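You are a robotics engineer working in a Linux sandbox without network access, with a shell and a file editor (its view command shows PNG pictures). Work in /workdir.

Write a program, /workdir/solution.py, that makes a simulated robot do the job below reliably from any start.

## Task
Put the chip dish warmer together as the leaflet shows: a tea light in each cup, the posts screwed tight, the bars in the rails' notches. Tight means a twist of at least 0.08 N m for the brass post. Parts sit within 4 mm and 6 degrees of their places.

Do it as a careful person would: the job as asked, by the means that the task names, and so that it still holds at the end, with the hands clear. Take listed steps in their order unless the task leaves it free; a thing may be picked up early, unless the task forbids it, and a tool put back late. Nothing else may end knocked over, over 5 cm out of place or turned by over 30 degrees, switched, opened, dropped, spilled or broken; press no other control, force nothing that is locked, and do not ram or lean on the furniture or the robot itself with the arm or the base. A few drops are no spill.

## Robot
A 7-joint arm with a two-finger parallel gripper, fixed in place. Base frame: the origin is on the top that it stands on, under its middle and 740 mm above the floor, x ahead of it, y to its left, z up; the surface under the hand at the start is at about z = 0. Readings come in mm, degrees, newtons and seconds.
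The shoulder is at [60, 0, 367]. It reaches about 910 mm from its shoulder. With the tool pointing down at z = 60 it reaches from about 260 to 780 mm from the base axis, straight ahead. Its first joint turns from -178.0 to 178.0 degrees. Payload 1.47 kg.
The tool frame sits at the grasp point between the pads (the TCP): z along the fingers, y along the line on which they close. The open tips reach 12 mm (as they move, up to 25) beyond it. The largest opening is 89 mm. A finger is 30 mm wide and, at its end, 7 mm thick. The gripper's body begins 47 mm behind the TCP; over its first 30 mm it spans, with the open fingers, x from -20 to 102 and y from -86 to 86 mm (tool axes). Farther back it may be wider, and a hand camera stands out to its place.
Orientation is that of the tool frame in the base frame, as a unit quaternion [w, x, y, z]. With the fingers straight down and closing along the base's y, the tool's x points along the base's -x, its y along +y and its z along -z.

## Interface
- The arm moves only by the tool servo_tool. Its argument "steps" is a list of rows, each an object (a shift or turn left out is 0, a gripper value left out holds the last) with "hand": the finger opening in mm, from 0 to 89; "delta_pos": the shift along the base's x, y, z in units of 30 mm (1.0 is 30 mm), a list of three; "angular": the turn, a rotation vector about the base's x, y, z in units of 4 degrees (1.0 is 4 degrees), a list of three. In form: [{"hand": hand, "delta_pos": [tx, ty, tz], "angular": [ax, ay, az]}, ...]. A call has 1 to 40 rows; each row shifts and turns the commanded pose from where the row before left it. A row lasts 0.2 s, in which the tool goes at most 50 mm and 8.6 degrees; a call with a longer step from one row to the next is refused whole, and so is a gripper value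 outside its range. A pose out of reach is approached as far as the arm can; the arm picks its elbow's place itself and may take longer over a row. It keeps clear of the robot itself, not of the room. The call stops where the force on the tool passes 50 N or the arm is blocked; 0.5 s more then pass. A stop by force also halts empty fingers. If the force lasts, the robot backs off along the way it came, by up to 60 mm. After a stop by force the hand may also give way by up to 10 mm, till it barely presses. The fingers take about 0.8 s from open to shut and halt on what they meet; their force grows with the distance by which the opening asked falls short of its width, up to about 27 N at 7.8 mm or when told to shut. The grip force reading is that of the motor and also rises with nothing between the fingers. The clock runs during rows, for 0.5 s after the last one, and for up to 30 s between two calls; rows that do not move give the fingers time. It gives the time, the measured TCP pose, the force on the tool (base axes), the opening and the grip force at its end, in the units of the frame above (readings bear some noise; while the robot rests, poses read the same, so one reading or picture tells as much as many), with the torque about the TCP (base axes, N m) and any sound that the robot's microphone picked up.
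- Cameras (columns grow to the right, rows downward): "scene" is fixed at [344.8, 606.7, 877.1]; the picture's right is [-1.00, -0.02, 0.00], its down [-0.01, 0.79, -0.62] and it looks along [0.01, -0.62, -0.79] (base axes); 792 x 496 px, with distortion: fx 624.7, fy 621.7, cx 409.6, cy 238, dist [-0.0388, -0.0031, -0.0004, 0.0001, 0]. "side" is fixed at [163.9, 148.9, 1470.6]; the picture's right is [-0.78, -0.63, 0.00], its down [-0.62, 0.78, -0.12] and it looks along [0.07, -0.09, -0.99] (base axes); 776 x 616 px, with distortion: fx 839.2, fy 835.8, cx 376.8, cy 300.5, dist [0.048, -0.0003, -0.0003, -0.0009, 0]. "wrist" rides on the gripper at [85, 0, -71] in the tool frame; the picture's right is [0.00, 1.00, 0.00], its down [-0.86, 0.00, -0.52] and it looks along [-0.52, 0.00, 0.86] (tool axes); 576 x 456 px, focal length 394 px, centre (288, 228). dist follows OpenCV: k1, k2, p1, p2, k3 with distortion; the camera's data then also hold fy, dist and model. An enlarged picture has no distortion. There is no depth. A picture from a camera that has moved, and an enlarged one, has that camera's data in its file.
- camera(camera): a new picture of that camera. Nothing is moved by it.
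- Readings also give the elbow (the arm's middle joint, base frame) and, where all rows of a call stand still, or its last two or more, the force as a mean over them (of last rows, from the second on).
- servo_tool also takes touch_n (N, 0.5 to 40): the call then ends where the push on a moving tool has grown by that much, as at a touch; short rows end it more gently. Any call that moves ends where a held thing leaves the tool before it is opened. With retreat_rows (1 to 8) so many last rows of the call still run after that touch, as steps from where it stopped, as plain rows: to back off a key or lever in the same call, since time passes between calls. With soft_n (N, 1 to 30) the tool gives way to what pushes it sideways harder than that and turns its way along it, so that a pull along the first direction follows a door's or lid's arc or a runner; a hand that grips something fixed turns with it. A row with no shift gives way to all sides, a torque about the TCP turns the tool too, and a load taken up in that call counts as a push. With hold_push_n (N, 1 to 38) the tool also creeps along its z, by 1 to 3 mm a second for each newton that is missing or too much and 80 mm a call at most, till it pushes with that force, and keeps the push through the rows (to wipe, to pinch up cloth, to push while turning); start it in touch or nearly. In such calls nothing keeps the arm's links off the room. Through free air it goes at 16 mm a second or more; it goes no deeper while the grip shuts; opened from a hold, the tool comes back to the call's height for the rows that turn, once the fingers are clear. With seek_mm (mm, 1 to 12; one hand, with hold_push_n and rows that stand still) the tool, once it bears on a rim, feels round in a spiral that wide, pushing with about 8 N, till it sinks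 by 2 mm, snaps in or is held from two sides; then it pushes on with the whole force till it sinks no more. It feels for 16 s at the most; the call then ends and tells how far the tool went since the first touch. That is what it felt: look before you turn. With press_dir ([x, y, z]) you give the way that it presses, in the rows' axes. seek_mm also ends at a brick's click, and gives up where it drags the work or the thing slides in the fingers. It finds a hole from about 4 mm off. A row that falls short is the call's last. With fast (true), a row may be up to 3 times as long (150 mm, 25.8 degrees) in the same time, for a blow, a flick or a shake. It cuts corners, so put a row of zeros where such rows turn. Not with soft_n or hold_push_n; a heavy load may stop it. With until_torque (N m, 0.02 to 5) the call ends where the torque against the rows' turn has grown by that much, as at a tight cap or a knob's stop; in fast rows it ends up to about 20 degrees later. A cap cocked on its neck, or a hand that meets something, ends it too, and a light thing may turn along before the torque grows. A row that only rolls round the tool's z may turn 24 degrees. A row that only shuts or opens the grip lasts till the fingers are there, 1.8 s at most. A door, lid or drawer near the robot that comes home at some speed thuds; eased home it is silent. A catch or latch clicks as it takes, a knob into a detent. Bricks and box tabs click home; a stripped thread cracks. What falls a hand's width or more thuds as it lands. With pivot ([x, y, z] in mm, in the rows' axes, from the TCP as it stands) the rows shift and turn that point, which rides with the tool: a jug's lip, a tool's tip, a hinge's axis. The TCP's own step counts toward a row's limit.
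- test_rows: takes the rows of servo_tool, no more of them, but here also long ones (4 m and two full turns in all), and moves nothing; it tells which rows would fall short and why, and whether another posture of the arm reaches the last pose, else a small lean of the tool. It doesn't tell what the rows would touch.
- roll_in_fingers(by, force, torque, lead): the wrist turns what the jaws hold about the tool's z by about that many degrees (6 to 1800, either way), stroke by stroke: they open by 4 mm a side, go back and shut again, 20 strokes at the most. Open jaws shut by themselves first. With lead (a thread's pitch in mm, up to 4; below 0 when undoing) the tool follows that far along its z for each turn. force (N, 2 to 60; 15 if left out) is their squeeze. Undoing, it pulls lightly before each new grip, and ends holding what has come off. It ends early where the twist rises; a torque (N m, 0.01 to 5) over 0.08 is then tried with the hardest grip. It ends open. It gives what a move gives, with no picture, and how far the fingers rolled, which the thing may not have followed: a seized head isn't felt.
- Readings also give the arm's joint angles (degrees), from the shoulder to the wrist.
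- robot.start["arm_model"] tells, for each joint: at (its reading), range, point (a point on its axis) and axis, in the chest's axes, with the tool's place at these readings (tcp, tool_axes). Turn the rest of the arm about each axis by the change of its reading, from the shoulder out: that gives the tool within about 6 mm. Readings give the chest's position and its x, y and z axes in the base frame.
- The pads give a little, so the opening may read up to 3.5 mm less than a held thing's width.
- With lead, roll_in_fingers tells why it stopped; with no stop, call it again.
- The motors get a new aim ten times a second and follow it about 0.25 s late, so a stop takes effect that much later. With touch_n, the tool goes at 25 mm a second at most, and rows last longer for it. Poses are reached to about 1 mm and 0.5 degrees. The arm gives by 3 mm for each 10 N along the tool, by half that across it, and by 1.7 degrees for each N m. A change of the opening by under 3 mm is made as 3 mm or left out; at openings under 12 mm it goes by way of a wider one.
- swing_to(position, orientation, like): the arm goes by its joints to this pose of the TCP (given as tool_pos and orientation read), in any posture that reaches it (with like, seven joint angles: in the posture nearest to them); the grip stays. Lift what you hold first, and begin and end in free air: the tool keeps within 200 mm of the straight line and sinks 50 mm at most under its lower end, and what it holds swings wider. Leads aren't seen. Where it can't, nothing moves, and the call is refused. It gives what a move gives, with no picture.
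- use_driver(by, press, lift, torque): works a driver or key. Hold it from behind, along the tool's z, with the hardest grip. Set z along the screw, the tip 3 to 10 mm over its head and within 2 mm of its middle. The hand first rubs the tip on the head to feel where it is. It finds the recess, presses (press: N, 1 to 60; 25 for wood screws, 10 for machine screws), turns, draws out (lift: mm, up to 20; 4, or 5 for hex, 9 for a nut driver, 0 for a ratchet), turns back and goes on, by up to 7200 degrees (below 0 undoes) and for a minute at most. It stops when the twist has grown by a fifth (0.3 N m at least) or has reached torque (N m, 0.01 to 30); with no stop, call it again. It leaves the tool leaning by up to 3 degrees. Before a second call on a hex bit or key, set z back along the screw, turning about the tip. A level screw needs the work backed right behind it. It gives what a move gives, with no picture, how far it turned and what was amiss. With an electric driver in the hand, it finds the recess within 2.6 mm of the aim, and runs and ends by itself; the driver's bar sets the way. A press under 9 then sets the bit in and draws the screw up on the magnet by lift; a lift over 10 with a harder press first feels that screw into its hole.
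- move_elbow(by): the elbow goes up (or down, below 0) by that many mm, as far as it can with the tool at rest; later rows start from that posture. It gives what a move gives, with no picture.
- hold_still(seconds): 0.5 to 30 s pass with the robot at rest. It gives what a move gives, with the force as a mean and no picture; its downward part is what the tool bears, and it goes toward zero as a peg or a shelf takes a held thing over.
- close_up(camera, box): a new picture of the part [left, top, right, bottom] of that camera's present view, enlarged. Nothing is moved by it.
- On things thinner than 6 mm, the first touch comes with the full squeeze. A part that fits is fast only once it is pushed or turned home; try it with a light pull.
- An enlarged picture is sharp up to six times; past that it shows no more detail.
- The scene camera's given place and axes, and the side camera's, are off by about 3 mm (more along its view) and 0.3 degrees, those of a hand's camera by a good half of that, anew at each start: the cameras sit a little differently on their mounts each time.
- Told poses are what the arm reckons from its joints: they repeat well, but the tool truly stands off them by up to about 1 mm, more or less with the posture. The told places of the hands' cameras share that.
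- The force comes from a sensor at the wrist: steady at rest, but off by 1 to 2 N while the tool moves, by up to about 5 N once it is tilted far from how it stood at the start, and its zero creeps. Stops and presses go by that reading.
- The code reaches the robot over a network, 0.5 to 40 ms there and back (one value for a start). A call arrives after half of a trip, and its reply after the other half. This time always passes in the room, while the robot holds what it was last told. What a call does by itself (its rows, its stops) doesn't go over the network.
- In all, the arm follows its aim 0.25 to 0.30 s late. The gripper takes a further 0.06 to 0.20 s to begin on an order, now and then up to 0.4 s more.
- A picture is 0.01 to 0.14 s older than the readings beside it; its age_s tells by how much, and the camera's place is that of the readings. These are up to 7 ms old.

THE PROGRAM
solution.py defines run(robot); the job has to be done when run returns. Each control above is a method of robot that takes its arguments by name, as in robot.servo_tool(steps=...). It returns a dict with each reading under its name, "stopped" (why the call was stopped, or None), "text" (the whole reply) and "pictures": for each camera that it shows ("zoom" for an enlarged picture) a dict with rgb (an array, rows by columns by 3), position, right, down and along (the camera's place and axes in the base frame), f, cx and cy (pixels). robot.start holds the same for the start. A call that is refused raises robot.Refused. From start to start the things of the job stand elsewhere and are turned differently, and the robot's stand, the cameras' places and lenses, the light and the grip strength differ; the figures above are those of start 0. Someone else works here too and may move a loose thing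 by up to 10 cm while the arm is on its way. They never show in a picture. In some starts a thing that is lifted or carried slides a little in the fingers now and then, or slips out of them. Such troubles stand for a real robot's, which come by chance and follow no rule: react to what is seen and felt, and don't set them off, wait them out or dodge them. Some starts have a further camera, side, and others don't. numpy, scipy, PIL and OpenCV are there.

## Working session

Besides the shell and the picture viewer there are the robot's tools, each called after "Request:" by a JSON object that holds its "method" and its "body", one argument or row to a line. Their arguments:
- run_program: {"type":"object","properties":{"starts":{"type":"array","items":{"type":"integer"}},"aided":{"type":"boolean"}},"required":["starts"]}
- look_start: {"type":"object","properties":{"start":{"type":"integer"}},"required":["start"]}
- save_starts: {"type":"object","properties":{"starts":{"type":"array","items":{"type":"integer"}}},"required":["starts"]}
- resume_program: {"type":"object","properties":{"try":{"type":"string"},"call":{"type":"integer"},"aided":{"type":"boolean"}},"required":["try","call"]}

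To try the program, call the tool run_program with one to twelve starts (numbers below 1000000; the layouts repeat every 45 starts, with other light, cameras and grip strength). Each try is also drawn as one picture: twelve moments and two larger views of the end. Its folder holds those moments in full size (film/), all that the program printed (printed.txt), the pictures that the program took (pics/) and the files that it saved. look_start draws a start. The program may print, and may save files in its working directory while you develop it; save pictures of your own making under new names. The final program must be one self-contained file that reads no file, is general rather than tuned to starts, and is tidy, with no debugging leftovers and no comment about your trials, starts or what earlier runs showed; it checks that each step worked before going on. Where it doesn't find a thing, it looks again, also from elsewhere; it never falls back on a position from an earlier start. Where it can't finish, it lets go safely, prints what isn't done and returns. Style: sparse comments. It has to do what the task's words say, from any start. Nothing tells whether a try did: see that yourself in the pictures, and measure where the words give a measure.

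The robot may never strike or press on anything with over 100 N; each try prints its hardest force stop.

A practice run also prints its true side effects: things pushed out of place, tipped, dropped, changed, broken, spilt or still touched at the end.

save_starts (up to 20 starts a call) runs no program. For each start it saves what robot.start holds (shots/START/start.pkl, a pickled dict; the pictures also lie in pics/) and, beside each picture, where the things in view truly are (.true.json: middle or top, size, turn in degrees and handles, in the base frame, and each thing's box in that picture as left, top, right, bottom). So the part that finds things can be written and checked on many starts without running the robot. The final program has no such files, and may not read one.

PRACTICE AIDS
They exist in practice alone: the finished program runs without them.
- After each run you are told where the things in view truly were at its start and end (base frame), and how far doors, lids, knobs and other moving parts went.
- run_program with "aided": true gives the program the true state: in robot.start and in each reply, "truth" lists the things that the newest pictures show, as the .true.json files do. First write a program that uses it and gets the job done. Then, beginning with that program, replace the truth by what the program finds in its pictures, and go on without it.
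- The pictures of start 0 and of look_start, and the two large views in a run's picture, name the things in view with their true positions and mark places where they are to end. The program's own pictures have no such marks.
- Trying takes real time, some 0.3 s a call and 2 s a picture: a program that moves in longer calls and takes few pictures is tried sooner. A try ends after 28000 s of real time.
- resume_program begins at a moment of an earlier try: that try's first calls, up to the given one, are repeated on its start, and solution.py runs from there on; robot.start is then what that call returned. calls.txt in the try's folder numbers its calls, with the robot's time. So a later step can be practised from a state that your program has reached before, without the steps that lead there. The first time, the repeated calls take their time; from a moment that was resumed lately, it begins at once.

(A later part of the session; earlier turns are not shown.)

```bash
cd /workdir && cat src/d_*.py src/e_*.py src/f_*.py
```

```text
# ---------------------------------------------------------------- vision

def ramp(value, low, high):
    return np.clip((value - low) / (high - low), 0, 1)


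def cross2(a, b):
    return a[..., 0] * b[..., 1] - a[..., 1] * b[..., 0]


def sample(image, uv):
    uv = np.asarray(uv, np.float32)
    return cv2.remap(image, uv[..., 0], uv[..., 1], cv2.INTER_LINEAR, borderMode=cv2.BORDER_REPLICATE)


def stencil(size, outlines):
    mask = np.zeros(size, np.uint8)
    for uv in outlines:
        hull = cv2.convexHull(np.round(np.clip(uv, -9000, 9000) * 16).astype(np.int32))
        cv2.fillConvexPoly(mask, hull, 1, shift=4)
    return mask


def grown(mask, by):
    return cv2.dilate(mask, cv2.getStructuringElement(cv2.MORPH_ELLIPSE, (2 * by + 1, 2 * by + 1)))


def closed(mask, size):
    return cv2.morphologyEx(mask, cv2.MORPH_CLOSE, np.ones((size, size), np.uint8))


def camera_of(picture):
    axes = np.column_stack([picture[k] for k in ("right", "down", "along")])
    return Pose(picture["position"], Rotation.from_matrix(axes).as_matrix())


def neutral(a, b):
    return ramp(a, 0.15, 0.08) * ramp(b - a, 0.22, 0.14)


def brass(light, a, b):
    """Yellow, and the highlights that it encloses."""
    yellow = ramp(b - 0.3 * a, 0.42, 0.65)
    return closed(np.maximum(yellow, closed(yellow, 25) * ramp(light + b - a, 5.2, 5.35)), 5)


# Each takes a pixel's log brightness, log red/green and log green/blue, and gives 0 to 1.
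COLOURS = {
    "red": lambda light, a, b: ramp(a - b, 0.05, 0.25) * ramp(a, 0.15, 0.3),
    "brass": brass,
    "pale": lambda light, a, b: neutral(a, b) * ramp(light, 4.1, 4.5),
    "dark": lambda light, a, b: np.maximum(neutral(a, b) * ramp(light, 5.2, 4.9),
                                           ramp(light + 1.5 * b, 4.25, 3.95) * ramp(a, -0.12, -0.04)),
    "wood": lambda light, a, b: ramp(a, 0.05, 0.15) * ramp(b, 0.08, 0.2),
}


class View:
    """One picture with its camera; `open` marks the pixels that nothing known hides."""

    def __init__(self, picture, camera, cast=(0.08, 0.11)):
        self.camera = camera
        self.focal = np.array([picture["f"], picture.get("fy", picture["f"])], float)
        self.centre = np.array([picture["cx"], picture["cy"]], float) - 0.5
        self.dist = picture.get("dist")
        self.rgb = cv2.GaussianBlur(picture["rgb"].astype(np.float32), (0, 0), 0.8)
        logs = np.log(self.rgb + 6)
        self.tone = np.dstack([logs.mean(2), logs[..., 0] - logs[..., 1] - cast[0],
                               logs[..., 1] - logs[..., 2] - cast[1]]).astype(np.float32)
        self.open = np.zeros(logs.shape[:2], np.float32)
        self.open[2:-2, 2:-2] = 1
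        self.colours = {}

    def project(self, points):
        c = self.camera.local(points)
        xy = c[..., :2] / np.maximum(c[..., 2:], 5.0)
        if self.dist is not None:
            r2 = np.minimum((xy ** 2).sum(-1, keepdims=True), 1.5)
            xy = xy * (1 + r2 * (self.dist[0] + r2 * self.dist[1]))
        return xy * self.focal + self.centre

    def without(self, placed, margin=2):
        """The same view with these (shape, pose) pairs blanked out."""
        outlines = []
        for shape, pose in placed:
            for solid in shape.solids:
                points = pose(solid.corners)
                if self.camera.local(points)[:, 2].min() < 20:
                    points = pose(solid.skin(max(10, shape.radius / 15)))
                    points = points[self.camera.local(points)[:, 2] > 20]
                if len(points):
                    outlines.append(self.project(points))
        view = copy.copy(self)
        view.open = self.open * (1 - grown(stencil(self.open.shape, outlines), margin))
        return view

    def sees(self, points):
        return sample(self.open, self.project(points)[None])[0] > 0.99

    def colour(self, name):
        if name not in self.colours:
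            self.colours[name] = COLOURS[name](*np.moveaxis(self.tone, 2, 0)).astype(np.float32)
        return self.colours[name]

    def at_height(self, point, z):
        """The point at height z that shows in the same place."""
        ray = point - self.camera.p
        return self.camera.p + ray * (z - self.camera.p[2]) / ray[2]


def outside(points, loop):
    return (cross2(np.roll(loop, -1, 0) - loop, points[:, None] - loop) < 0).any(1)


def outline(shape, pose, view):
    """Points on the visible edges, their outward normals in the picture and which lie on the silhouette."""
    marks = shape.marks if pose.local(view.camera.p)[2] > 0 else []
    loops = []
    for corners in shape.hulls + marks:
        points = pose(corners)
        uv = view.project(points)
        order = cv2.convexHull(uv.astype(np.float32), returnPoints=False).ravel()
        loops.append((points[order], uv[order]))
    found = []
    for i, (points, uv) in enumerate(loops):
        side = np.roll(uv, -1, 0) - uv
        along = np.roll(points, -1, 0) - points
        ends = np.concatenate([[0], np.cumsum(np.linalg.norm(along, axis=1))])
        step = np.clip(ends[-1] / 70, 0.8, 3)
        at = np.arange(step / 2, max(ends[-1], step), step)
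        k = np.minimum(np.searchsorted(ends, at, side="right"), len(points)) - 1
        spots = points[k] + unit(along[k]) * (at - ends[k])[:, None]
        normals = unit(side[k])[:, ::-1] * [1, -1]
        keep = view.sees(spots)
        if i < len(shape.hulls):
            beyond = view.project(spots) + normals
            low, high = beyond.min(0), beyond.max(0)
            for j, (_, other) in enumerate(loops[:len(shape.hulls)]):
                if j != i and (other.min(0) < high).all() and (other.max(0) > low).all():
                    keep &= outside(beyond, other)
        elif shape.hollow and i > len(shape.hulls):
            keep &= ~outside(view.project(spots) + 2 * normals, loops[len(shape.hulls)][1])
        found.append((spots[keep], normals[keep], np.full(keep.sum(), i < len(shape.hulls))))
    return [np.concatenate(column) for column in zip(*found)]


def edge_offsets(shape, pose, view, reach):
    """For each outline point: how it moves with the pose, how far off the picture's edge is, and its strength."""
    spots, normals, outer = outline(shape, pose, view)
    if len(spots) == 0:
        return np.zeros((0, 6)), np.zeros(0), np.zeros(0)
    c = view.camera.local(spots)
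    scale = view.focal[0] / c[:, 2]
    span = int(np.clip(2 * reach * np.median(scale), 3, 40))
    steps = np.arange(-span - 3, span + 4)
    uv = view.project(spots)[:, None] + normals[:, None] * steps[:, None]
    tone, member, rgb = (sample(image, uv) for image in (view.tone, view.colour(shape.colour), view.rgb))
    jump = np.linalg.norm((tone[:, 4:-2] - tone[:, 2:-4]) * [1.0, 2.0, 1.5], axis=2)
    leaving = np.clip(member[:, :-6] + member[:, 1:-5] - member[:, 5:-1] - member[:, 6:], 0, 2) / 2
    strength = jump / (jump + 0.2) * np.where(outer[:, None], 0.3 + 0.7 * leaving, 0.6)
    strength *= sample(view.open, uv[:, 3:-3])
    steps = steps[3:-3]
    width = np.maximum(reach * scale, 1.2)[:, None]
    k = np.clip((strength * np.exp(-0.5 * (steps / width) ** 2)).argmax(1), 1, len(steps) - 2)
    rows = np.arange(len(k))
    weight = strength[rows, k]
    slope = np.linalg.norm(rgb[:, 4:-2] - rgb[:, 2:-4], axis=2)
    k = np.clip(k + np.argmax([slope[rows, k + d] for d in (-1, 0, 1)], axis=0) - 1, 1, len(steps) - 2)
    before, peak, after = (slope[rows, k + d] for d in (-1, 0, 1))
    fine = np.clip((after - before) / np.maximum(2 * (2 * peak - before - after), 1e-6), -0.5, 0.5)
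    push = np.column_stack([normals, -(normals * c[:, :2]).sum(1) / c[:, 2]]) @ view.camera.R.T
    return np.hstack([push, np.radians(np.cross(spots - pose.p, push))]), (steps[k] + fine) / scale, weight


def fit(shape, start, views, slack, frame=np.eye(3), reach=4.0):
    """Pulls the shape's outline onto the edges in the views. `slack` says how far the pose may stray
    from `start` along and about the axes of `frame`. Returns a score from 0 to 1 and the pose."""
    axes = np.kron(np.eye(2), frame)
    prior = axes @ np.diag(1 / np.array(slack, float) ** 2) @ axes.T
    pose = start
    for width in np.geomspace(reach, 0.5, 7):
        J, offset, strength = map(np.concatenate, zip(*[edge_offsets(shape, pose, v, width) for v in views]))
        if len(offset) < 12:
            return 0.0, start
        strayed = np.concatenate([pose.p - start.p, turn_vector(pose.R @ start.R.T)])
        step = np.zeros(6)
        for spread in (width, width / 2, width / 3):
            weight = strength / (1 + ((offset - J @ step) / max(spread, 0.35)) ** 2) ** 2 / max(width, 1.0) ** 2
            step = np.linalg.solve(J.T * weight @ J + prior, J.T * weight @ offset - prior @ strayed)
        pose = Pose(pose.p + step[:3], turn(step[3:]) @ pose.R)
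    return float(np.mean(strength * np.exp(-0.5 * ((offset - J @ step) / 0.7) ** 2))), pose


def best_fit(shape, starts, views, slack, **options):
    return max((fit(shape, start, views, slack, **options) for start in starts), key=lambda found: found[0])


def filled(shape, pose, views):
    """The share of the silhouette that has the shape's colour, and the largest share of it in one view."""
    hits = seen = share = 0.0
    for view in views:
        outlines = [view.project(pose(h)) for h in shape.hulls]
        area = stencil(view.open.shape, outlines) * view.open
        hits, seen = hits + (area * view.colour(shape.colour)).sum(), seen + area.sum()
        share = max(share, view.sees(pose(shape.skin)).mean())
    return hits / max(seen, 1.0), share


def blotches(view, colour, footprint, yaws, frame, extent, count, around=None):
    """Level poses in `frame` at which a patch of this colour has the footprint's outline."""
    cell = 2.0
    u, v = np.meshgrid(np.arange(*extent[:2], cell), np.arange(*extent[2:], cell))
    uv = view.project(frame(np.dstack([u, v, 0 * u])))
    known = sample(view.open, uv)
    if known.sum() < 100:
        return []
    left, top, width, height = cv2.boundingRect((known > 0).astype(np.uint8))
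    u, v, uv, known = (a[top:top + height, left:left + width] for a in (u, v, uv, known))
    inner = sample(view.colour(colour), uv)
    outer = 1 - inner if around is None else sample(view.colour(around), uv)
    inner, outer = (a * known + 0.5 * (1 - known) for a in (inner, outer))
    half = int(max(np.linalg.norm(f[:, :2], axis=1).max() for f in footprint) / cell) + 9
    best, best_yaw = np.zeros_like(inner), np.zeros_like(inner)
    for yaw in yaws:
        inside = stencil((2 * half + 1,) * 2, [flat(0, 0, 0, yaw)(f)[:, :2] / cell + half for f in footprint])
        rim = grown(inside, 7) - grown(inside, 3)
        means = [cv2.filter2D(image - 0.5, -1, (k / k.sum()).astype(np.float32), borderType=cv2.BORDER_CONSTANT) + 0.5
                 for image, k in ((inner, inside), (outer, rim))]
        score = means[0] * means[1]
        best_yaw[score > best] = yaw
        best = np.maximum(best, score)
    found = []
    while len(found) < count and best.max() > 0.3:
        k = np.unravel_index(best.argmax(), best.shape)
        spot = flat(u[k], v[k], 0, best_yaw[k])
        found.append(frame * spot)
        cv2.circle(best, (int(k[1]), int(k[0])), 6, 0, -1)
        best *= 1 - grown(stencil(best.shape, [(spot(f)[:, :2] - (u[0, 0], v[0, 0])) / cell for f in footprint]), 3)
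    return found


# ---------------------------------------------------------------- the room

class Thing:
    """A part; `seat` is its pose on the plate once it is installed, `failed` the grasps that didn't work."""

    def __init__(self, shape, pose):
        self.shape, self.pose, self.seat, self.failed = shape, pose, None, []


class Room:
    def __init__(self, plate):
        self.plate = Thing(PLATE, plate)
        self.board = Pose((*plate.p[:2], BOARD_TOP), plate.R)
        self.things = []

    def move_plate(self, pose):
        self.plate.pose = pose
        for thing in self.things:
            if thing.seat:
                thing.pose = pose * thing.seat

    def loose(self, shape):
        return [t for t in self.things if t.shape is shape and not t.seat]

    def placed(self, skip=()):
        return [(t.shape, t.pose) for t in [self.plate] + self.things if t not in skip]

    def fixtures(self):
        return [(STAND, Pose()), (LEAFLET, self.board * LEAFLET_PLACE), (WALL, self.board)]

    def support(self, point):
        for shape, pose in ((PLATE, self.plate.pose), (BOARD, self.board)):
            if shape.solids[0].distance(pose.local(point) * [1, 1, 0] - Z) < 0:
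                return pose.p[2]
        return TABLE_TOP

    def distance(self, points, skip=(), ground=True):
        """From each point to the nearest obstacle, up to 40 mm."""
        free = np.minimum(points[:, 2] - TABLE_TOP if ground else 40, np.full(len(points), 40.0))
        span = Box(*np.stack([points.min(0), points.max(0)], 1).ravel())
        for shape, pose in self.placed(skip) + self.fixtures() + [(BOARD, self.board)] * ground:
            if span.distance(pose.p) < shape.radius + 40:
                local = pose.local(points)
                close = ((local > shape.bounds.low - 40) & (local < shape.bounds.high + 40)).all(1)
                if close.any():
                    free[close] = np.minimum(free[close], shape.distance(local[close]))
        return free

    def clearance(self, tools, width, skip=()):
        """The least spare room round the hand at these poses."""
        skin, needed = hand_skin(round(width))
        return (self.distance(np.vstack([t(skin) for t in tools]), skip) - np.tile(needed, len(tools))).min()


def wrist_of(tool):
    return tool((0, 0, -246)) - SHOULDER


def strain(tool):
    """How awkward a pose is for the arm; infinite where it is out of reach."""
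    wrist = wrist_of(tool)
    radius, span, twist = across(wrist), np.linalg.norm(wrist), abs(twist_of(tool))
    if radius < 197 or span > 690 or twist > 140 or tool.R[2, 2] > -0.4:
        return math.inf
    return (max(0, 255 - radius) / 30) ** 2 + (max(0, span - 600) / 40) ** 2 + (twist / 75) ** 2


def arc(start, goal, wound, height, bulge):
    """Poses that go round the robot from start to goal, not under `height` and `bulge` farther out."""
    a, b = start.p - SHOULDER, goal.p - SHOULDER
    sweep = wrap(heading(b) - heading(a))
    spin = sweep + twist_of(goal) - wound
    tilt = turn_vector(turn(Z, -spin) @ goal.R @ start.R.T)
    length = math.hypot(math.radians(sweep) * (max(across(a), across(b)) + bulge), across(b) - across(a))
    n = int(max(length / 47, math.hypot(spin, np.linalg.norm(tilt)) / 8)) + 1
    poses = []
    for t in np.linspace(0, 1, n + 1):
        p = turn(Z, heading(a) + t * sweep) @ X * (across(a) + t * (across(b) - across(a)) + bulge) + SHOULDER
        p[2] = max(height, start.p[2] + t * (goal.p[2] - start.p[2]))
        poses.append(Pose(p, turn(Z, t * spin) @ turn(tilt, t) @ start.R))
    return [Pose((*poses[0].p[:2], start.p[2]), start.R)] + poses + [Pose((*goal.p[:2], poses[-1].p[2]), goal.R), goal]


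def in_steps(start, path, mm, degrees=8.4):
    poses = []
    for a, b in zip([start] + path, path):
        shift, spin = b.p - a.p, turn_vector(b.R @ a.R.T)
        n = math.ceil(max(np.linalg.norm(shift) / mm, np.linalg.norm(spin) / degrees) - 1e-3)
        poses += [Pose(a.p + shift * k / n, turn(spin, k / n) @ a.R) for k in range(1, n + 1)]
    return poses


# ---------------------------------------------------------------- the arm

class Arm:
    """Keeps the measured pose (`tool`) and the commanded one (`aim`), from which rows count."""

    def __init__(self, robot):
        self.robot = robot
        self.note(robot.start)
        self.aim = self.tool
        self.mount = self.tool.inv() * camera_of(robot.start["pictures"]["wrist"])

    def note(self, reply):
        w, x, y, z = reply["orientation"]
        self.tool = Pose(reply["tool_pos"], Rotation.from_quat([x, y, z, w]).as_matrix())
        self.width, self.force = reply["gripper_width"], np.array(reply["wrist_force"])
        self.reply = reply

    def wound(self):
        """The twist, unwrapped by the last joint where the camera faces the robot."""
        twist, joint = twist_of(self.tool), self.reply["joint angles"][6]
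        return twist if abs(twist) < 150 else wrap(twist + joint) - joint

    def rows(self, poses):
        return [{"delta_pos": list((b.p - a.p) / 30), "angular": list(turn_vector(b.R @ a.R.T) / 4)}
                for a, b in zip([self.aim] + poses, poses)]

    def follow(self, path, step=49.0, hand=None, wait=0, rest=0, **options):
        """Runs through the poses, with still rows before and after; returns why it stopped short, or None."""
        poses = [self.aim] * wait + (in_steps(self.aim, path, step) or [self.aim])
        poses += poses[-1:] * rest
        for k in range(0, len(poses), 40):
            part = poses[k:k + 40]
            rows = self.rows(part)
            if hand is not None:
                rows[0]["hand"] = float(hand)
            self.note(self.robot.servo_tool(steps=rows, **options))
            stopped = self.reply["stopped"] or next((key for key in self.reply if "out of reach" in key), None)
            if stopped and "row's line" in stopped:
                way = unit(part[-1].p - self.aim.p)
                self.aim = Pose(part[-1].p + way * (way @ (self.tool.p - part[-1].p)), part[-1].R)
            else:
                self.aim = self.tool if stopped else part[-1]
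            if stopped:
                return stopped
        return None

    def move(self, path, **options):
        stopped = self.follow(path, **options)
        if stopped:
            raise Setback(stopped)

    def align(self, goal, tolerance=0.4):
        """Corrects the aim till the tool is measured to be right over the goal."""
        for _ in range(3):
            error = (goal.p - self.tool.p) * [1, 1, 0]
            if not self.tool.near(Pose(self.tool.p + error, goal.R), tolerance, tolerance):
                self.move([Pose(self.aim.p + error, goal.R @ self.tool.R.T @ self.aim.R)])

    def call(self, control, **arguments):
        """A control that moves the tool by itself."""
        self.note(getattr(self.robot, control)(**arguments))
        self.aim = self.tool
        return self.reply["stopped"]

    def picture(self):
        return self.robot.camera(camera="wrist")["pictures"]["wrist"], self.tool, self.width

    def view(self, picture, tool, width):
        return View(picture, tool * self.mount).without([(fingers(round(width)), tool), (STAND, Pose())])

    def calibrate(self, pictures):
        """Corrects the camera's place from pictures of the open fingers."""
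        views = [View(picture, self.mount) for picture, _, _ in pictures]
        unused = Shape("", None, mirrored(15, 50, 70, -40, -3) + [Box(5, 15, -60, 60, -40, -22)])
        views = [view.without([(unused, Pose())], 0) for view in views]
        starts = [Pose(p) for p in itertools.product((-1.5, 1.5), repeat=3)]
        score, seen = best_fit(OPEN_TIPS, starts, views, (3, 3, 3, 0.01, 0.01, 0.01), reach=2.5)
        if score > 0.2:
            self.mount = self.mount.shifted(-seen.p)
```

```bash
cd /workdir && cat src/g_*.py src/h_*.py
```

```text
# ---------------------------------------------------------------- finding things

def find_plate(view, near=None):
    """Rough poses of the plate, with its y axis toward the robot."""
    frame, reach = (near, 260) if near else (flat(300, 0, PLATE_TOP), 600)
    found = blotches(view.without([(STAND, Pose())]), "dark", PLATE.hulls, range(0, 180, 3), frame,
                     (-reach, reach, -reach, reach), 3, around="wood")
    return [p if p.local(SHOULDER)[1] > 0 else p.turned(Z, 180) for p in found]


FOOTPRINTS = {CUP: ([circle(22, 0)], [0]), LIGHT: ([circle(18, 0)], [0]),
              POST: ([rectangle(-24, 24, -10, 10, 0)], range(0, 180, 15)),
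              RAIL: ([rectangle(-124, 124, -10, 10, 0)], range(0, 180, 3)),
              BAR: ([rectangle(-76, 76, -6, 6, 0)], range(0, 180, 4))}
ATTITUDES = {CUP: [np.eye(3)], LIGHT: [np.eye(3)], POST: [turn(Y, 90), turn(Y, -90), np.eye(3)],
             RAIL: [np.eye(3)], BAR: [np.eye(3), turn(X, 90)]}
SHOWING = {LIGHT: 9.5 * Z, POST: -7.5 * Z, RAIL: 5 * Z}
COUNTS = {RAIL: 2, BAR: 4, CUP: 3, POST: 4, LIGHT: 3}


LEVEL, TILTED, FREE = (8, 8, 0.5, 0.1, 0.1, 8), (8, 8, 1.5, 4, 4, 8), (3, 3, 3, 6, 6, 6)


def resting_poses(shape, spot, view, room):
    """The ways in which the shape may rest so as to show at this spot, each with its slack."""
    middle = SHOWING.get(shape, np.zeros(3))
    local = room.board.local(spot.p) * [1, 1, 0]
    gaps = np.concatenate([local - BOARD.bounds.high, BOARD.bounds.low - local])[[0, 1, 3, 4]]
    outward = room.board.R @ (X, Y, -X, -Y)[gaps.argmax()]
    rests = [(np.eye(3), room.support(spot.p), LEVEL)]
    if abs(gaps.max()) < 32:
        rests = [(np.eye(3), BOARD_TOP, LEVEL), (np.eye(3), TABLE_TOP, LEVEL),
                 (turn(np.cross(Z, outward), 23), BOARD_TOP - 3, TILTED)]
    poses = []
    for attitude, (tilt, ground, slack) in itertools.product(ATTITUDES[shape], rests):
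        R = tilt @ spot.R @ attitude
        height = ground - (shape.corners @ attitude[2]).min() + (R @ middle)[2]
        poses.append((Pose(view.at_height(spot.p, height) - R @ middle, R), slack))
    return poses


def spot_of(shape, pose):
    """The inverse of `resting_poses`: where the shape shows, with its length along x."""
    length = pose.R[:, 2 if shape is POST else 0]
    return Pose(pose(SHOWING.get(shape, np.zeros(3))), turn(Z, heading(length)))


def likelihood(shape, pose, slack, room):
    """Less than 1 for a pose that isn't level, floats or sinks in."""
    points = pose(shape.skin)
    foot, over_board = points[:, 2].min(), BOARD.distance(room.board.local(points)).min()
    level = max(abs(foot - room.support(spot_of(shape, pose).p)), -over_board)
    tilted = (abs(foot - TABLE_TOP) + abs(over_board)) / 2
    share, misfit = {LEVEL: (1.0, level), TILTED: (0.95, tilted), FREE: (0.88, min(level, tilted))}[slack]
    return share - np.clip(0.04 * (misfit - 1), 0, 0.2)


def fit_resting(shape, starts, views, room):
    """The likeliest fit from these starts."""
    def attempt(start, slack, reach=4.0):
        score, pose = fit(shape, start, views, slack, reach=reach)
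        return score * likelihood(shape, pose, slack, room), pose, slack

    best = max((attempt(*start) for start in starts), key=first)
    if shape in (BAR, RAIL, POST):
        length = best[1].R[:, 2 if shape is POST else 0] * shape.radius
        best = max([best] + [attempt(best[1].shifted(k * length), best[2]) for k in (-0.3, -0.15, 0.15, 0.3)], key=first)
    return max(best, attempt(best[1], FREE, 2.0), key=first)[:2]


def plausible(shape, score, pose, views):
    fill, share = filled(shape, pose, views)
    foot = pose(shape.corners)[:, 2].min()
    return score > (0.34 if shape in (BAR, RAIL) else 0.2) and fill > 0.6 and share > 0.4 and foot > TABLE_TOP - 7


def detect(shape, views, room, count, extent=(-540, 540, -230, 340)):
    """Up to so many things of this shape in the views, the clearest first."""
    footprint, yaws = FOOTPRINTS[shape]
    frame = room.board.shifted((19 if shape is LIGHT else 10) * Z)
    spots, fits = [], []
    for view in views:
        for spot in blotches(view, shape.colour, footprint, yaws, frame, extent, count + 1):
            if any(np.linalg.norm(spot.p - done) < 10 for done in spots):
                continue
            useful = [v for v in views if v is view or v.sees(spot(np.vstack(footprint))).any()]
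            score, pose = fit_resting(shape, resting_poses(shape, spot, view, room), useful, room)
            if plausible(shape, score, pose, useful):
                fits.append((score, pose, useful))
                spots.append(spot.p)
    found = []
    for score, pose, useful in sorted(fits, key=lambda f: -f[0]):
        if plausible(shape, score, pose, [v.without([(shape, p) for p in found]) for v in useful]):
            found.append(pose)
    return [Thing(shape, pose) for pose in found[:count]]


# ---------------------------------------------------------------- planning

NOTHING = (math.inf, None, None)
BACK_OFF = 45.0
GRIP_DEPTH = {CUP: 9.5, LIGHT: 9.0, POST: 25.0, RAIL: 12.0, BAR: 12.0}


def upright(pose):
    return pose.R[2, 2] > 0.75


def backed(tool, by=BACK_OFF):
    return tool.shifted(-by * tool.R[:, 2])


@functools.lru_cache(None)
def grip_pose(width, depth, lean):
    """The tool in a frame on top of what it grips (x ahead, z up), with the pads so deep and centred."""
    R = facing(0, lean)
    x, z = np.meshgrid(np.arange(-15.0, 16), tip_depth(width) - np.arange(35.0))
    pad = np.stack([x, 0 * x, z], -1).reshape(-1, 3) @ R.T
    bottom = pad[:, 2].min()
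    return Pose((-pad[pad[:, 2] < bottom + depth, 0].mean(), 0, -depth - bottom), R)


def top_side(shape, pose):
    """The direction that will point up when the thing rests level, as it lies now."""
    _, y, z = pose.R.T
    if upright(pose):
        return z
    return y * np.sign(y[2]) if shape in (BAR, RAIL) else unit(Z - z * z[2])


def grasps(shape, pose, depth=None):
    """Ways to take the thing from above: cost, tool pose and width."""
    depth, leans, offsets = depth or GRIP_DEPTH[shape], range(-30, 31, 10), [0]
    x, _, z = pose.R.T
    up = top_side(shape, pose)
    if shape in (BAR, RAIL):
        aheads, offsets = (x, -x), (0, -12, 12, -24, 24, -45, 45, -58, 58) if shape is BAR else (0, -10, 10)
    elif upright(pose):
        aheads = [unit(np.cross(turn(Z, yaw) @ Y, up)) for yaw in range(0, 360, 15)]
        leans = [0] if shape is POST else leans
    else:
        aheads, leans = (z, -z), range(-60, 61, 5)
        depth, offsets = shape.solids[0].radius + 8, (0, -7, 7) if shape is POST else [0]
    middle = pose(-6 * Z) if shape is POST else pose.p
    core = pose(shape.solids[0].corners) - middle
    for ahead in aheads:
        frame = Pose(middle + up * (core @ up).max(), np.column_stack([ahead, np.cross(up, ahead), up]))
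        width = round(np.ptp(core @ frame.R[:, 1]))
        for lean, offset in itertools.product(leans, offsets):
            tool = frame.shifted(offset * ahead) * grip_pose(width, depth, lean)
            yield abs(offset) / 12 + (abs(lean) / 12 if len(leans) < 9 else 0), tool, width


def opening_for(room, tool, width, thing, pose):
    """The widest opening with which the hand can come to the thing at this pose, and what that costs."""
    if room.clearance([tool], width, [thing]) > 0:
        way = [backed(tool, by) for by in (0, 15, 30, BACK_OFF)]
        for cost, spare in ((0, 22), (1, 15), (3, 9)):
            skin, needed = hand_skin(round(width + spare))
            if (room.clearance(way, width + spare, [thing]) > 0
                    and (thing.shape.distance(pose.local(tool(skin))) > needed).all()):
                return cost + 2 * (room.clearance([tool.shifted(6 * Z)], width + spare, [thing]) < 4), width + spare
    return math.inf, None


def best_release(room, thing, held, width, places, now):
    """The easiest of the (cost, pose) places for a thing so held: cost, place and opening."""
    options = []
    for cost, place in places:
        tool = place * held.inv()
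        options.append((cost + strain(tool) + abs(twist_of(tool) - twist_of(now)) / 200, place, tool))
    best = NOTHING
    for cost, place, tool in sorted(options, key=first)[:100]:
        if cost >= best[0]:
            break
        extra, opening = opening_for(room, tool, width, thing, place)
        best = min(best, (cost + extra + strain(backed(tool)) / 2, place, opening), key=first)
    return best


def best_grasp(room, thing, places, now=None, depth=None):
    """The easiest grasp that also serves for one of the places: cost, tool pose, and width with opening."""
    options = []
    for cost, tool, width in grasps(thing.shape, thing.pose, depth):
        cost += strain(tool) + strain(backed(tool)) / 2
        cost += sum(3 * (np.linalg.norm(turn_vector(tool.R @ R.T)) < 20) for R in thing.failed)
        options.append((cost + (0 if now is None or backed(tool).near(now, 10, 9) else 3), tool, width))
    best = NOTHING
    for cost, tool, width in sorted(options, key=first):
        if cost >= best[0]:
            break
        extra, opening = opening_for(room, tool, width, thing, thing.pose)
        if cost + extra < best[0]:
            cost += extra + best_release(room, thing, tool.inv() * thing.pose, width, places, tool)[0]
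            best = min(best, (cost, tool, (width, opening)), key=first)
    return best


def turned_places(shape, pose, step=15):
    """The pose and those that look the same."""
    return [(0, pose * flat(0, 0, 0, yaw)) for yaw in range(0, 360, 180 if shape in (BAR, RAIL) else step)]


def free_places(room, thing, attitude=np.eye(3), away_from=None):
    """Roomy places on the board within easy reach, each with its cost."""
    shape, spots = thing.shape, []
    height = -(shape.corners @ attitude[2]).min()
    yaws = range(0, 180, 30) if shape in (BAR, RAIL) else [0]
    for u, v, yaw in itertools.product(range(-360, 361, 30), range(-130, 101, 25), yaws):
        pose = room.board * flat(u, v, height, yaw) * Pose(R=attitude)
        cost = np.linalg.norm(pose.p - thing.pose.p) / 150 + abs(across(pose.p - SHOULDER) - 390) / 70
        if (BOARD.distance(room.board.local(pose(shape.corners * 1.15)) * [1, 1, 0] - Z) < 0).all():
            spots.append((cost, pose))
    places = []
    for cost, pose in sorted(spots, key=first):
        points = pose(shape.skin[::3])
        spare = room.distance(points, [thing], ground=False).min()
        if away_from:
            spare = min(spare, PLATE.distance(away_from.local(points)).min())
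        if spare > 16:
            places += [(cost + (40 - spare) / 6, Pose(pose.p, p.R @ attitude))
                       for _, p in turned_places(shape, Pose(pose.p, pose.R @ attitude.T), 30)]
            if len(places) >= 200:
                break
    return places


def righting_places(room, thing):
    """Places at which a thing that lies on its side comes to stand; a bar is let go past its tipping point."""
    if thing.shape is not BAR:
        return free_places(room, thing)
    tipped = free_places(room, thing, turn(X, math.copysign(36, thing.pose.R[2, 1])))
    return [(cost + by / 2, pose.shifted(by * Z)) for cost, pose in tipped[:40] for by in (0, 3, 6, 9, 12)]


def resting_places(room, thing, away_from=None):
    """Places for the thing as it lies; a lying post needs room for the slanted grasp that follows."""
    free = free_places(room, thing, turn_between(top_side(thing.shape, thing.pose) @ thing.pose.R, Z), away_from)
    if upright(thing.pose) or thing.shape is not POST:
        return free
    places = []
    for cost, pose in free:
        slanted = sorted(((strain(tool), tool, width) for _, tool, width in grasps(thing.shape, pose)
                          if -0.8 < tool.R[:, 2] @ pose.R[:, 2] < -0.55), key=first)
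        places.append((cost + min(c + opening_for(room, t, w, thing, pose)[0] for c, t, w in slanted[:9:3]), pose))
    return places


def plate_shift(room):
    """A pose near the plate's first one in which the hand can turn over each stud, and the things in its way."""
    def awkwardness(pose):
        cost = 0.0
        for stud in pose([(x, y, 60) for x, y in STUDS]):
            cost += (max(0, 235 - across(stud - SHOULDER)) / 10) ** 2
            cost += (max(0, 58 - STAND.distance(stud)) / 5) ** 2
        return cost + np.linalg.norm(pose.p - room.plate.pose.p) / 40

    def in_the_way(pose):
        return [t for t in room.things if any(PLATE.distance(p.local(t.pose(t.shape.skin))).min() < 8
                                              for p in in_steps(room.plate.pose, [pose], 15))]

    home = room.board.shifted((PLATE_TOP - BOARD_TOP) * Z)
    options = [home.shifted(turn(Z, way) @ X * by).turned(Z, yaw)
               for way, by, yaw in itertools.product(range(0, 360, 10), (20, 30, 40), range(-20, 21, 5))]
    best = (awkwardness(room.plate.pose) - 3, None, [])
    for cost, pose in sorted(((awkwardness(p) + abs(wrap(heading(p.R[:, 0]) - heading(home.R[:, 0]))) / 20, p)
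                              for p in options), key=first):
        if cost >= best[0]:
            break
        blocking = in_the_way(pose)
        best = min(best, (cost + sum(2 if t.shape.radius < 50 else 5 for t in blocking), pose, blocking), key=first)
    return best[1:]
```

```bash
cd /workdir && cat src/i_*.py src/j_*.py
```

```text
# ---------------------------------------------------------------- handling things

SURVEY = [(255, 135), (275, -70), (0, -10), (-280, -60), (-280, 90)]
OUTSKIRTS = [(400, 0), (330, 270), (120, 260), (100, -130), (-120, -130), (-450, 0), (-420, 180)]

Load = collections.namedtuple("Load", "thing held width")


class Handler:
    """Looks for things, picks them up and sets them down."""

    def __init__(self, robot):
        self.robot, self.arm, self.room, self.load = robot, Arm(robot), None, None

    def route(self, goal, width):
        """The lowest path to the goal on which the hand and its load stay clear."""
        arm, room = self.arm, self.room

        def spare(tools):
            if not self.load:
                return room.clearance(tools, width)
            thing, held, _ = self.load
            skin = held(thing.shape.skin)
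            return min(room.clearance(tools, width, [thing]),
                       room.distance(np.vstack([t(skin) for t in tools]), [thing]).min())

        wanted = min(12, spare([arm.aim]) - 1, spare([goal]) - 1)
        nearest = min(215, across(wrist_of(arm.aim)) - 3, across(wrist_of(goal)) - 3)
        lowest = min(arm.aim.p[2], goal.p[2])
        for rise, bulge in sorted(itertools.product((0, 25, 50, 80, 120, 170, 240), (0, 30, 70, 130)), key=sum):
            path = arc(arm.aim, goal, arm.wound(), lowest + rise, bulge)
            tools = in_steps(arm.aim, path, 25) or [goal]
            if min(across(wrist_of(t)) for t in tools) >= nearest and spare(tools) >= wanted:
                return path
        raise Setback("no clear way")

    def travel(self, goal, hand=None):
        self.arm.move(self.route(goal, max(hand or 0, self.arm.width)), hand=hand, rest=2)

    def look(self):
        return self.arm.view(*self.arm.picture())

    def picture_of(self, point, distance=340.0, twist=0.0):
        """A picture of the point from as straight above as the arm can take it."""
        options = []
        for lean, side in itertools.product(range(25, -31, -5), (0, -30, 30, -60, 60, -90, 90)):
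            R = facing(heading(point - SHOULDER) + twist + side, lean)
            tool = Pose(point - R @ self.arm.mount((0, 0, distance)), R)
            options.append((strain(tool) + abs(lean - 20) / 20 + abs(side) / 60, tool))
        for cost, tool in sorted(options, key=first):
            if cost < math.inf and self.room.clearance([tool], 89) > 15:
                self.travel(tool, hand=89)
                return self.arm.picture()
        raise Setback("no place to look from")

    def fit_plate(self, view, afresh=False):
        """The plate's pose: near the known one, or wherever the view shows it."""
        room, starts = self.room, [self.room.plate.pose]
        if afresh:
            starts += find_plate(view, room.plate.pose)
            starts = [fit(PLATE, start, [view], (8, 8, 0.3, 0.05, 0.05, 3))[1] for start in starts]
        view = view.without(room.placed([room.plate]))
        score, pose = best_fit(PLATE_FACE, starts, [view], (2, 2, 0.2, 0.03, 0.03, 0.7), reach=1.6)
        if score < 0.15:
            raise Setback("the plate is not where it was")
        return pose

    def take_stock(self, views):
        """Adds the missing parts that the views show."""
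        room = self.room
        for shape, count in COUNTS.items():
            missing = count - sum(t.shape is shape for t in room.things)
            if missing:
                known = room.placed([] if shape is BAR else [room.plate])
                room.things += detect(shape, [view.without(known) for view in views], room, missing)

    def search(self, near, shape=None):
        """Looks round, beginning at this point, till no part is missing or one of this shape is at hand."""
        room = self.room
        spots = [sorted((room.board((u, v, 0)) for u, v in group), key=lambda p: np.linalg.norm(p - near))
                 for group in (SURVEY, OUTSKIRTS)]
        for point in [near] + spots[0] + spots[1]:
            if len(room.things) == sum(COUNTS.values()) or room.loose(shape):
                return
            with contextlib.suppress(Setback):
                self.take_stock([self.arm.view(*self.picture_of(point))])

    def refit(self, thing):
        """Measures the thing anew from close by; forgets it if it has gone."""
        room, shape, view = self.room, thing.shape, self.look()
        starts = resting_poses(shape, spot_of(shape, thing.pose), view, room) + [(thing.pose, TILTED)]
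        score, pose = fit_resting(shape, starts, [view], room)
        if not plausible(shape, score, pose, [view]):
            room.things.remove(thing)
            raise Setback(f"the {shape.name} is not where it was")
        thing.pose = pose

    def pick(self, thing, places, depth=None):
        arm, now = self.arm, None
        for _ in range(4):
            _, tool, sizes = best_grasp(self.room, thing, places, now, depth)
            if tool is None:
                raise Setback(f"no way to take the {thing.shape.name}")
            if now and backed(tool).near(now, 10, 9):
                break
            self.travel(backed(tool), hand=sizes[1])
            self.refit(thing)
            now = arm.aim
        else:
            raise Setback(f"the {thing.shape.name} can't be made out")
        width, opening = sizes
        thing.failed.append(tool.R)
        arm.move([backed(tool, 34), tool], step=5, hand=opening, touch_n=6)
        arm.align(tool, 0.4 if thing.shape is POST and upright(thing.pose) else 1.3)
        held = arm.tool.inv() * thing.pose
        held.p[1] = (tool.inv() * thing.pose).p[1]
        self.load = Load(thing, held, width)
        arm.move([arm.aim.shifted(20 * Z)], step=10, hand=0, wait=2)
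        if not self.holding():
            raise Setback(f"the grip missed the {thing.shape.name}")
        thing.failed.pop()

    def holding(self):
        return abs(self.arm.width - self.load.width) < 3.6

    def carry(self, places, height):
        """Takes the load to so high over the best of the places; returns that place and the opening for it."""
        thing, held, width = self.load
        _, place, opening = best_release(self.room, thing, held, width, places, self.arm.aim)
        if place is None:
            raise Setback(f"no way to set the {thing.shape.name} down")
        self.travel((place * held.inv()).shifted(height * Z))
        return place, min(opening, width + 15)

    def refit_load(self, view):
        """Measures how the load sits between the fingers."""
        (thing, held, width), tool = self.load, self.arm.tool
        if not self.holding():
            raise Setback(f"the {thing.shape.name} has slipped out")
        fits = []
        for share, slack in ((1.0, (2, 0.7, 0.7, 0.3, 0.7, 0.3)), (0.88, (6, 0.7, 5, 1.5, 8, 1.5))):
            score, pose = fit(thing.shape, tool * held, [view], slack, tool.R, reach=slack[0])
            fits.append((share * score, pose))
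        score, pose = max(fits, key=first)
        if score > 0.15:
            self.load = Load(thing, tool.inv() * pose, width)
        thing.pose = tool * self.load.held

    def lower(self, place, height, tolerance=0.4):
        """Lowers the load onto its place, feeling its way for the last `height`; returns how far it stays above."""
        arm, tool = self.arm, place * self.load.held.inv()
        arm.move([tool.shifted((height + 3) * Z)], step=15, rest=1)
        arm.align(tool, tolerance)
        stopped = arm.follow([arm.aim.shifted(-(height + 5.5) * Z)], step=1.8, touch_n=4)
        if not self.holding():
            raise Setback(stopped or "the load has slipped out")
        return arm.tool.p[2] - tool.p[2]

    def let_go(self, opening):
        arm, load = self.arm, self.load
        load.thing.pose, self.load = arm.tool * load.held, None
        arm.move([backed(arm.aim)], step=15, hand=opening, wait=2, rest=1)

    def set_down(self, places):
        place, opening = self.carry(places, 25)
        self.refit_load(self.look())
        self.lower(place, 3, tolerance=2)
        self.let_go(opening)

    def relocate(self, thing, places, depth=None):
        self.pick(thing, places, depth)
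        self.set_down(places)


# ---------------------------------------------------------------- the job

SEATS = ([(CUP, flat(x, 0, 7)) for x in RINGS] + [(LIGHT, flat(x, 0, 13.5)) for x in RINGS]
         + [(POST, flat(x, y, 32.5)) for x, y in STUDS] + [(RAIL, flat(0, y, 58)) for y in (-STUD_Y, STUD_Y)]
         + [(BAR, flat(x, 0, 65.7, 90)) for x in NOTCHES])
# How far over its seat each part is let go or begins to thread, and how far it is lowered into it before that.
SHORT = {CUP: 0.0, LIGHT: 2.5, POST: 3.8, RAIL: 0.0, BAR: 0.0}
ENTRY = {CUP: 3.0, LIGHT: 7.5, POST: 8.2, RAIL: 15.0, BAR: 8.0}
PITCH, TIGHT = 1.25, 0.16
TOO_HARD = 22


class Job(Handler):
    def assemble(self):
        self.persist(self.survey)
        self.persist(self.slide_plate)
        for _ in range(3):
            for shape, seat in self.open_seats():
                self.persist(self.install, shape, seat)
            self.persist(self.inspect)
            if not self.open_seats():
                return

    def open_seats(self):
        things = self.room.things if self.room else []
        return [(shape, seat) for shape, seat in SEATS if not any(t.seat is seat for t in things)]

    def persist(self, step, *arguments):
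        for _ in range(7):
            try:
                return step(*arguments)
            except Setback as setback:
                print(f"Trying again: {setback}.")
                with contextlib.suppress(Setback):
                    self.recover()
        raise Setback("too many setbacks")

    def free_hand(self):
        """Sets down what the hand holds and draws it back."""
        arm, room = self.arm, self.room
        if self.load and self.holding():
            thing = self.load.thing
            with contextlib.suppress(Setback):
                arm.move([arm.aim.shifted(20 * Z)], step=10)
                thing.pose = arm.tool * self.load.held
                self.set_down(resting_places(room, thing))
        if self.load and self.holding():
            arm.follow([Pose((*arm.aim.p[:2], TABLE_TOP), arm.aim.R)], step=4, touch_n=5)
        if self.load:
            room.things.remove(self.load.thing)
            opening, self.load = max(self.load.width, arm.width) + 9, None
            arm.follow([], hand=min(opening, 89))
        if arm.tool.p[2] < 130:
            arm.move([backed(arm.aim, 30)], step=15)

    def recover(self):
        """Frees the hand and looks anew at everything near it."""
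        if self.room is None:
            return
        room, spot = self.room, self.arm.tool.p * [1, 1, 0] + BOARD_TOP * Z
        self.free_hand()
        view = self.arm.view(*self.picture_of(spot, 300))
        if view.sees(room.plate.pose(PLATE.skin)).mean() > 0.3:
            self.measure_plate()
        room.things = [t for t in room.things if t.seat or not view.sees(t.pose(t.shape.skin)).all()]
        self.take_stock([view])

    def survey(self):
        """Finds the plate, roughly with the scene camera, and then everything with the wrist camera."""
        arm, self.room = self.arm, None
        picture = self.robot.camera(camera="scene")["pictures"]["scene"]
        plates = find_plate(View(picture, camera_of(picture)))
        try:
            if not plates:
                raise Setback("the plate doesn't show")
            self.room = Room(plates[0])
            pictures = [self.picture_of(self.room.board((u, v, 0))) for u, v in SURVEY]
            arm.calibrate(pictures)
            views = [arm.view(*picture) for picture in pictures]
            self.room = Room(self.fit_plate(views[SURVEY.index((0, -10))], afresh=True))
        except Setback:
            self.room = None
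            aside = Pose(R=turn(Z, -35 if arm.aim.p[1] > 0 else 35)) * arm.aim
            arm.move([arm.aim.shifted(max(0, 350 - arm.aim.p[2]) * Z), Pose((*aside.p[:2], 350), aside.R)])
            raise
        self.take_stock(views)
        self.search(self.room.board((*OUTSKIRTS[0], 0)))

    def measure_plate(self):
        view = self.arm.view(*self.picture_of(self.room.plate.pose.p, 280))
        self.room.move_plate(self.fit_plate(view, afresh=True))
        return view

    def slide_plate(self):
        """Slides the plate clear of the robot's stand, gripping it from inside its outer rings."""
        arm, room = self.arm, self.room
        goal, blocking = plate_shift(room)
        if goal is None:
            return
        for thing in blocking:
            self.relocate(thing, resting_places(room, thing, away_from=goal))
        hold = min((Pose(tip_depth(89) * Z, facing(yaw)) for yaw in (90, -90)), key=lambda h: abs(twist_of(goal * h)))
        self.travel(backed(room.plate.pose * hold, 110), hand=89)
        room.move_plate(self.fit_plate(self.look(), afresh=True))
        tool = room.plate.pose * hold
        self.travel(backed(tool, 8))
        arm.align(tool)
        if not arm.follow([arm.aim.shifted(-12 * Z)], step=1.5, touch_n=3) or arm.tool.p[2] > tool.p[2] + 2:
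            raise Setback("the fingers missed the rings")
        raised = Pose((*arm.aim.p[:2], arm.tool.p[2] + tip_depth(82) - tip_depth(89) + 0.3), arm.aim.R)
        arm.move([raised])
        arm.move([], hand=74)
        gripped = arm.width > 79
        if gripped:
            arm.follow([goal * room.plate.pose.inv() * arm.aim], step=4, rest=2)
            room.move_plate(arm.tool * hold.inv() * flat(0, 0, tool.p[2] - arm.tool.p[2]))
        arm.move([backed(arm.aim)], step=15, hand=89, wait=2)
        self.measure_plate()
        if not gripped or not room.plate.pose.near(goal, 10, 5):
            raise Setback("the plate didn't follow")

    def install(self, shape, seat):
        """Fetches the handiest part of this shape, standing it up or moving it into the open first if need be."""
        room = self.room
        self.search(room.plate.pose.p, shape)
        if not room.loose(shape):
            raise Setback(f"no {shape.name} is to be seen")
        strays = [t for t in room.things if not t.seat and room.support(t.pose.p) > BOARD_TOP + 5]
        for thing in strays:
            if thing.shape is not shape:
                self.relocate(thing, resting_places(room, thing))

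        def next_step(thing):
            if upright(thing.pose):
                places = turned_places(shape, room.plate.pose * seat.shifted(SHORT[shape] * Z))
                return best_grasp(room, thing, places)[0], thing, places, None
            places, depth = righting_places(room, thing), 8 if shape is BAR else None
            return best_grasp(room, thing, places, depth=depth)[0] + 2, thing, places, depth

        things = [t for t in strays if t.shape is shape] or room.loose(shape)
        for _ in range(5):
            cost, thing, places, depth = min(map(next_step, things), key=first)
            if cost > TOO_HARD:
                _, thing, places = min(((best_grasp(room, t, places)[0], t, places) for t in things
                                        for places in [resting_places(room, t)]), key=first)
                self.relocate(thing, places)
            elif upright(thing.pose):
                return self.insert(thing, seat, places)
            else:
                self.relocate(thing, places, depth)
                thing.pose = flat(*thing.pose.p[:2], BOARD_TOP - shape.bounds.low[2], heading(thing.pose.R[:, 0]))
            things = [thing]
        raise Setback(f"the {shape.name} can't be brought to its place")

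    def aim_at(self, shape, place):
        """Measures the load and what it goes onto; returns the corrected place."""
        room, view = self.room, self.look()
        seat = room.plate.pose.inv() * place
        self.refit_load(view)
        room.move_plate(self.fit_plate(view))
        place = room.plate.pose * seat
        if shape is POST:
            guides = [(STUD, room.plate.pose * flat(*seat.p[:2], 0))]
        else:
            under = {LIGHT: CUP, BAR: RAIL}.get(shape)
            guides = [(under, t.pose) for t in room.things
                      if t.shape is under and t.seat and across(t.pose.p - place.p) < under.radius]
        view, shifts = view.without([(shape, self.load.thing.pose)]), []
        for guide, expected in guides:
            score, pose = fit(guide, expected, [view], (1.5, 1.5, 0.2, 0.05, 0.05, 0.2), reach=1.6)
            shifts += [pose.p - expected.p] * (score > 0.25)
        return place.shifted(np.mean(shifts or [0 * Z], axis=0) * [1, 1, 0])

    def insert(self, thing, seat, places):
        shape, arm, room = thing.shape, self.arm, self.room
        self.pick(thing, places)
        for _ in range(3):
            place, opening = self.carry(places, ENTRY[shape] + 27)
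            place = self.aim_at(shape, place)
            places, home = [(0, place)], (place * self.load.held.inv()).p[2] + max(ENTRY[shape] / 2, 1.8)
            self.lower(place, ENTRY[shape])
            if arm.tool.p[2] > home:
                arm.call("servo_tool", steps=[{}] * 3, hold_push_n=6, seek_mm=3, press_dir=[0, 0, -1])
            if arm.tool.p[2] < home:
                break
            arm.move([arm.aim.shifted(15 * Z)], step=10)
        else:
            raise Setback(f"the {shape.name} won't go in")
        if shape is POST:
            self.screw(place.p[2] - SHORT[POST])
        self.let_go(opening)
        thing.seat, thing.pose = seat, room.plate.pose * seat
        if not self.seated(thing, self.look()):
            raise Setback(f"the {shape.name} doesn't sit right")

    def screw(self, home):
        """Turns the post that the hand has set on its stud till it is down and tight."""
        arm, held = self.arm, self.load.held
        for _ in range(3):
            stopped = arm.call("roll_in_fingers", by=1800, force=15, torque=TIGHT, lead=PITCH) or ""
            if "torque asked for" in stopped and (arm.tool * held).p[2] < home + 1.8:
                return
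        raise Setback("the post won't tighten")

    def seated(self, thing, view):
        """Whether an installed part shows at its seat; if not, it counts as loose again."""
        room, shape = self.room, thing.shape
        view = view.without([(t.shape, t.pose) for t in room.things if t.pose.p[2] > thing.pose.p[2] + 3])
        tight = fit(shape, thing.pose, [view], (1.5, 1.5, 0.7, 0.5, 0.5, 0.5), reach=2)
        loose = fit(shape, thing.pose, [view], (6, 6, 6, 8, 8, 8), reach=6)
        score, pose = loose if 0.85 * loose[0] > tight[0] else tight
        there = score > 0.18 and filled(shape, pose, [view])[0] > 0.5
        if there and pose.near(thing.pose, 3.5, 5):
            return True
        thing.seat, thing.pose = None, pose
        if not there:
            room.things.remove(thing)
        return False

    def inspect(self):
        view = self.measure_plate()
        for thing in [t for t in self.room.things if t.seat and t.shape in (RAIL, BAR)]:
            self.seated(thing, view)

    def withdraw(self):
        arm = self.arm
        with contextlib.suppress(Setback, self.robot.Refused):
            if self.room:
                self.free_hand()
            arm.move([arm.aim.shifted(max(0, 220 - arm.aim.p[2]) * Z)])


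def run(robot):
    job = Job(robot)
    try:
        job.assemble()
    except (Setback, robot.Refused) as trouble:
        print(f"Stopping: {trouble}.")
    job.withdraw()
    missing = collections.Counter(shape.name for shape, _ in job.open_seats())
    print("Not installed: " + ", ".join(f"{n} x {name}" for name, n in missing.items()) if missing else "All assembled.")
```

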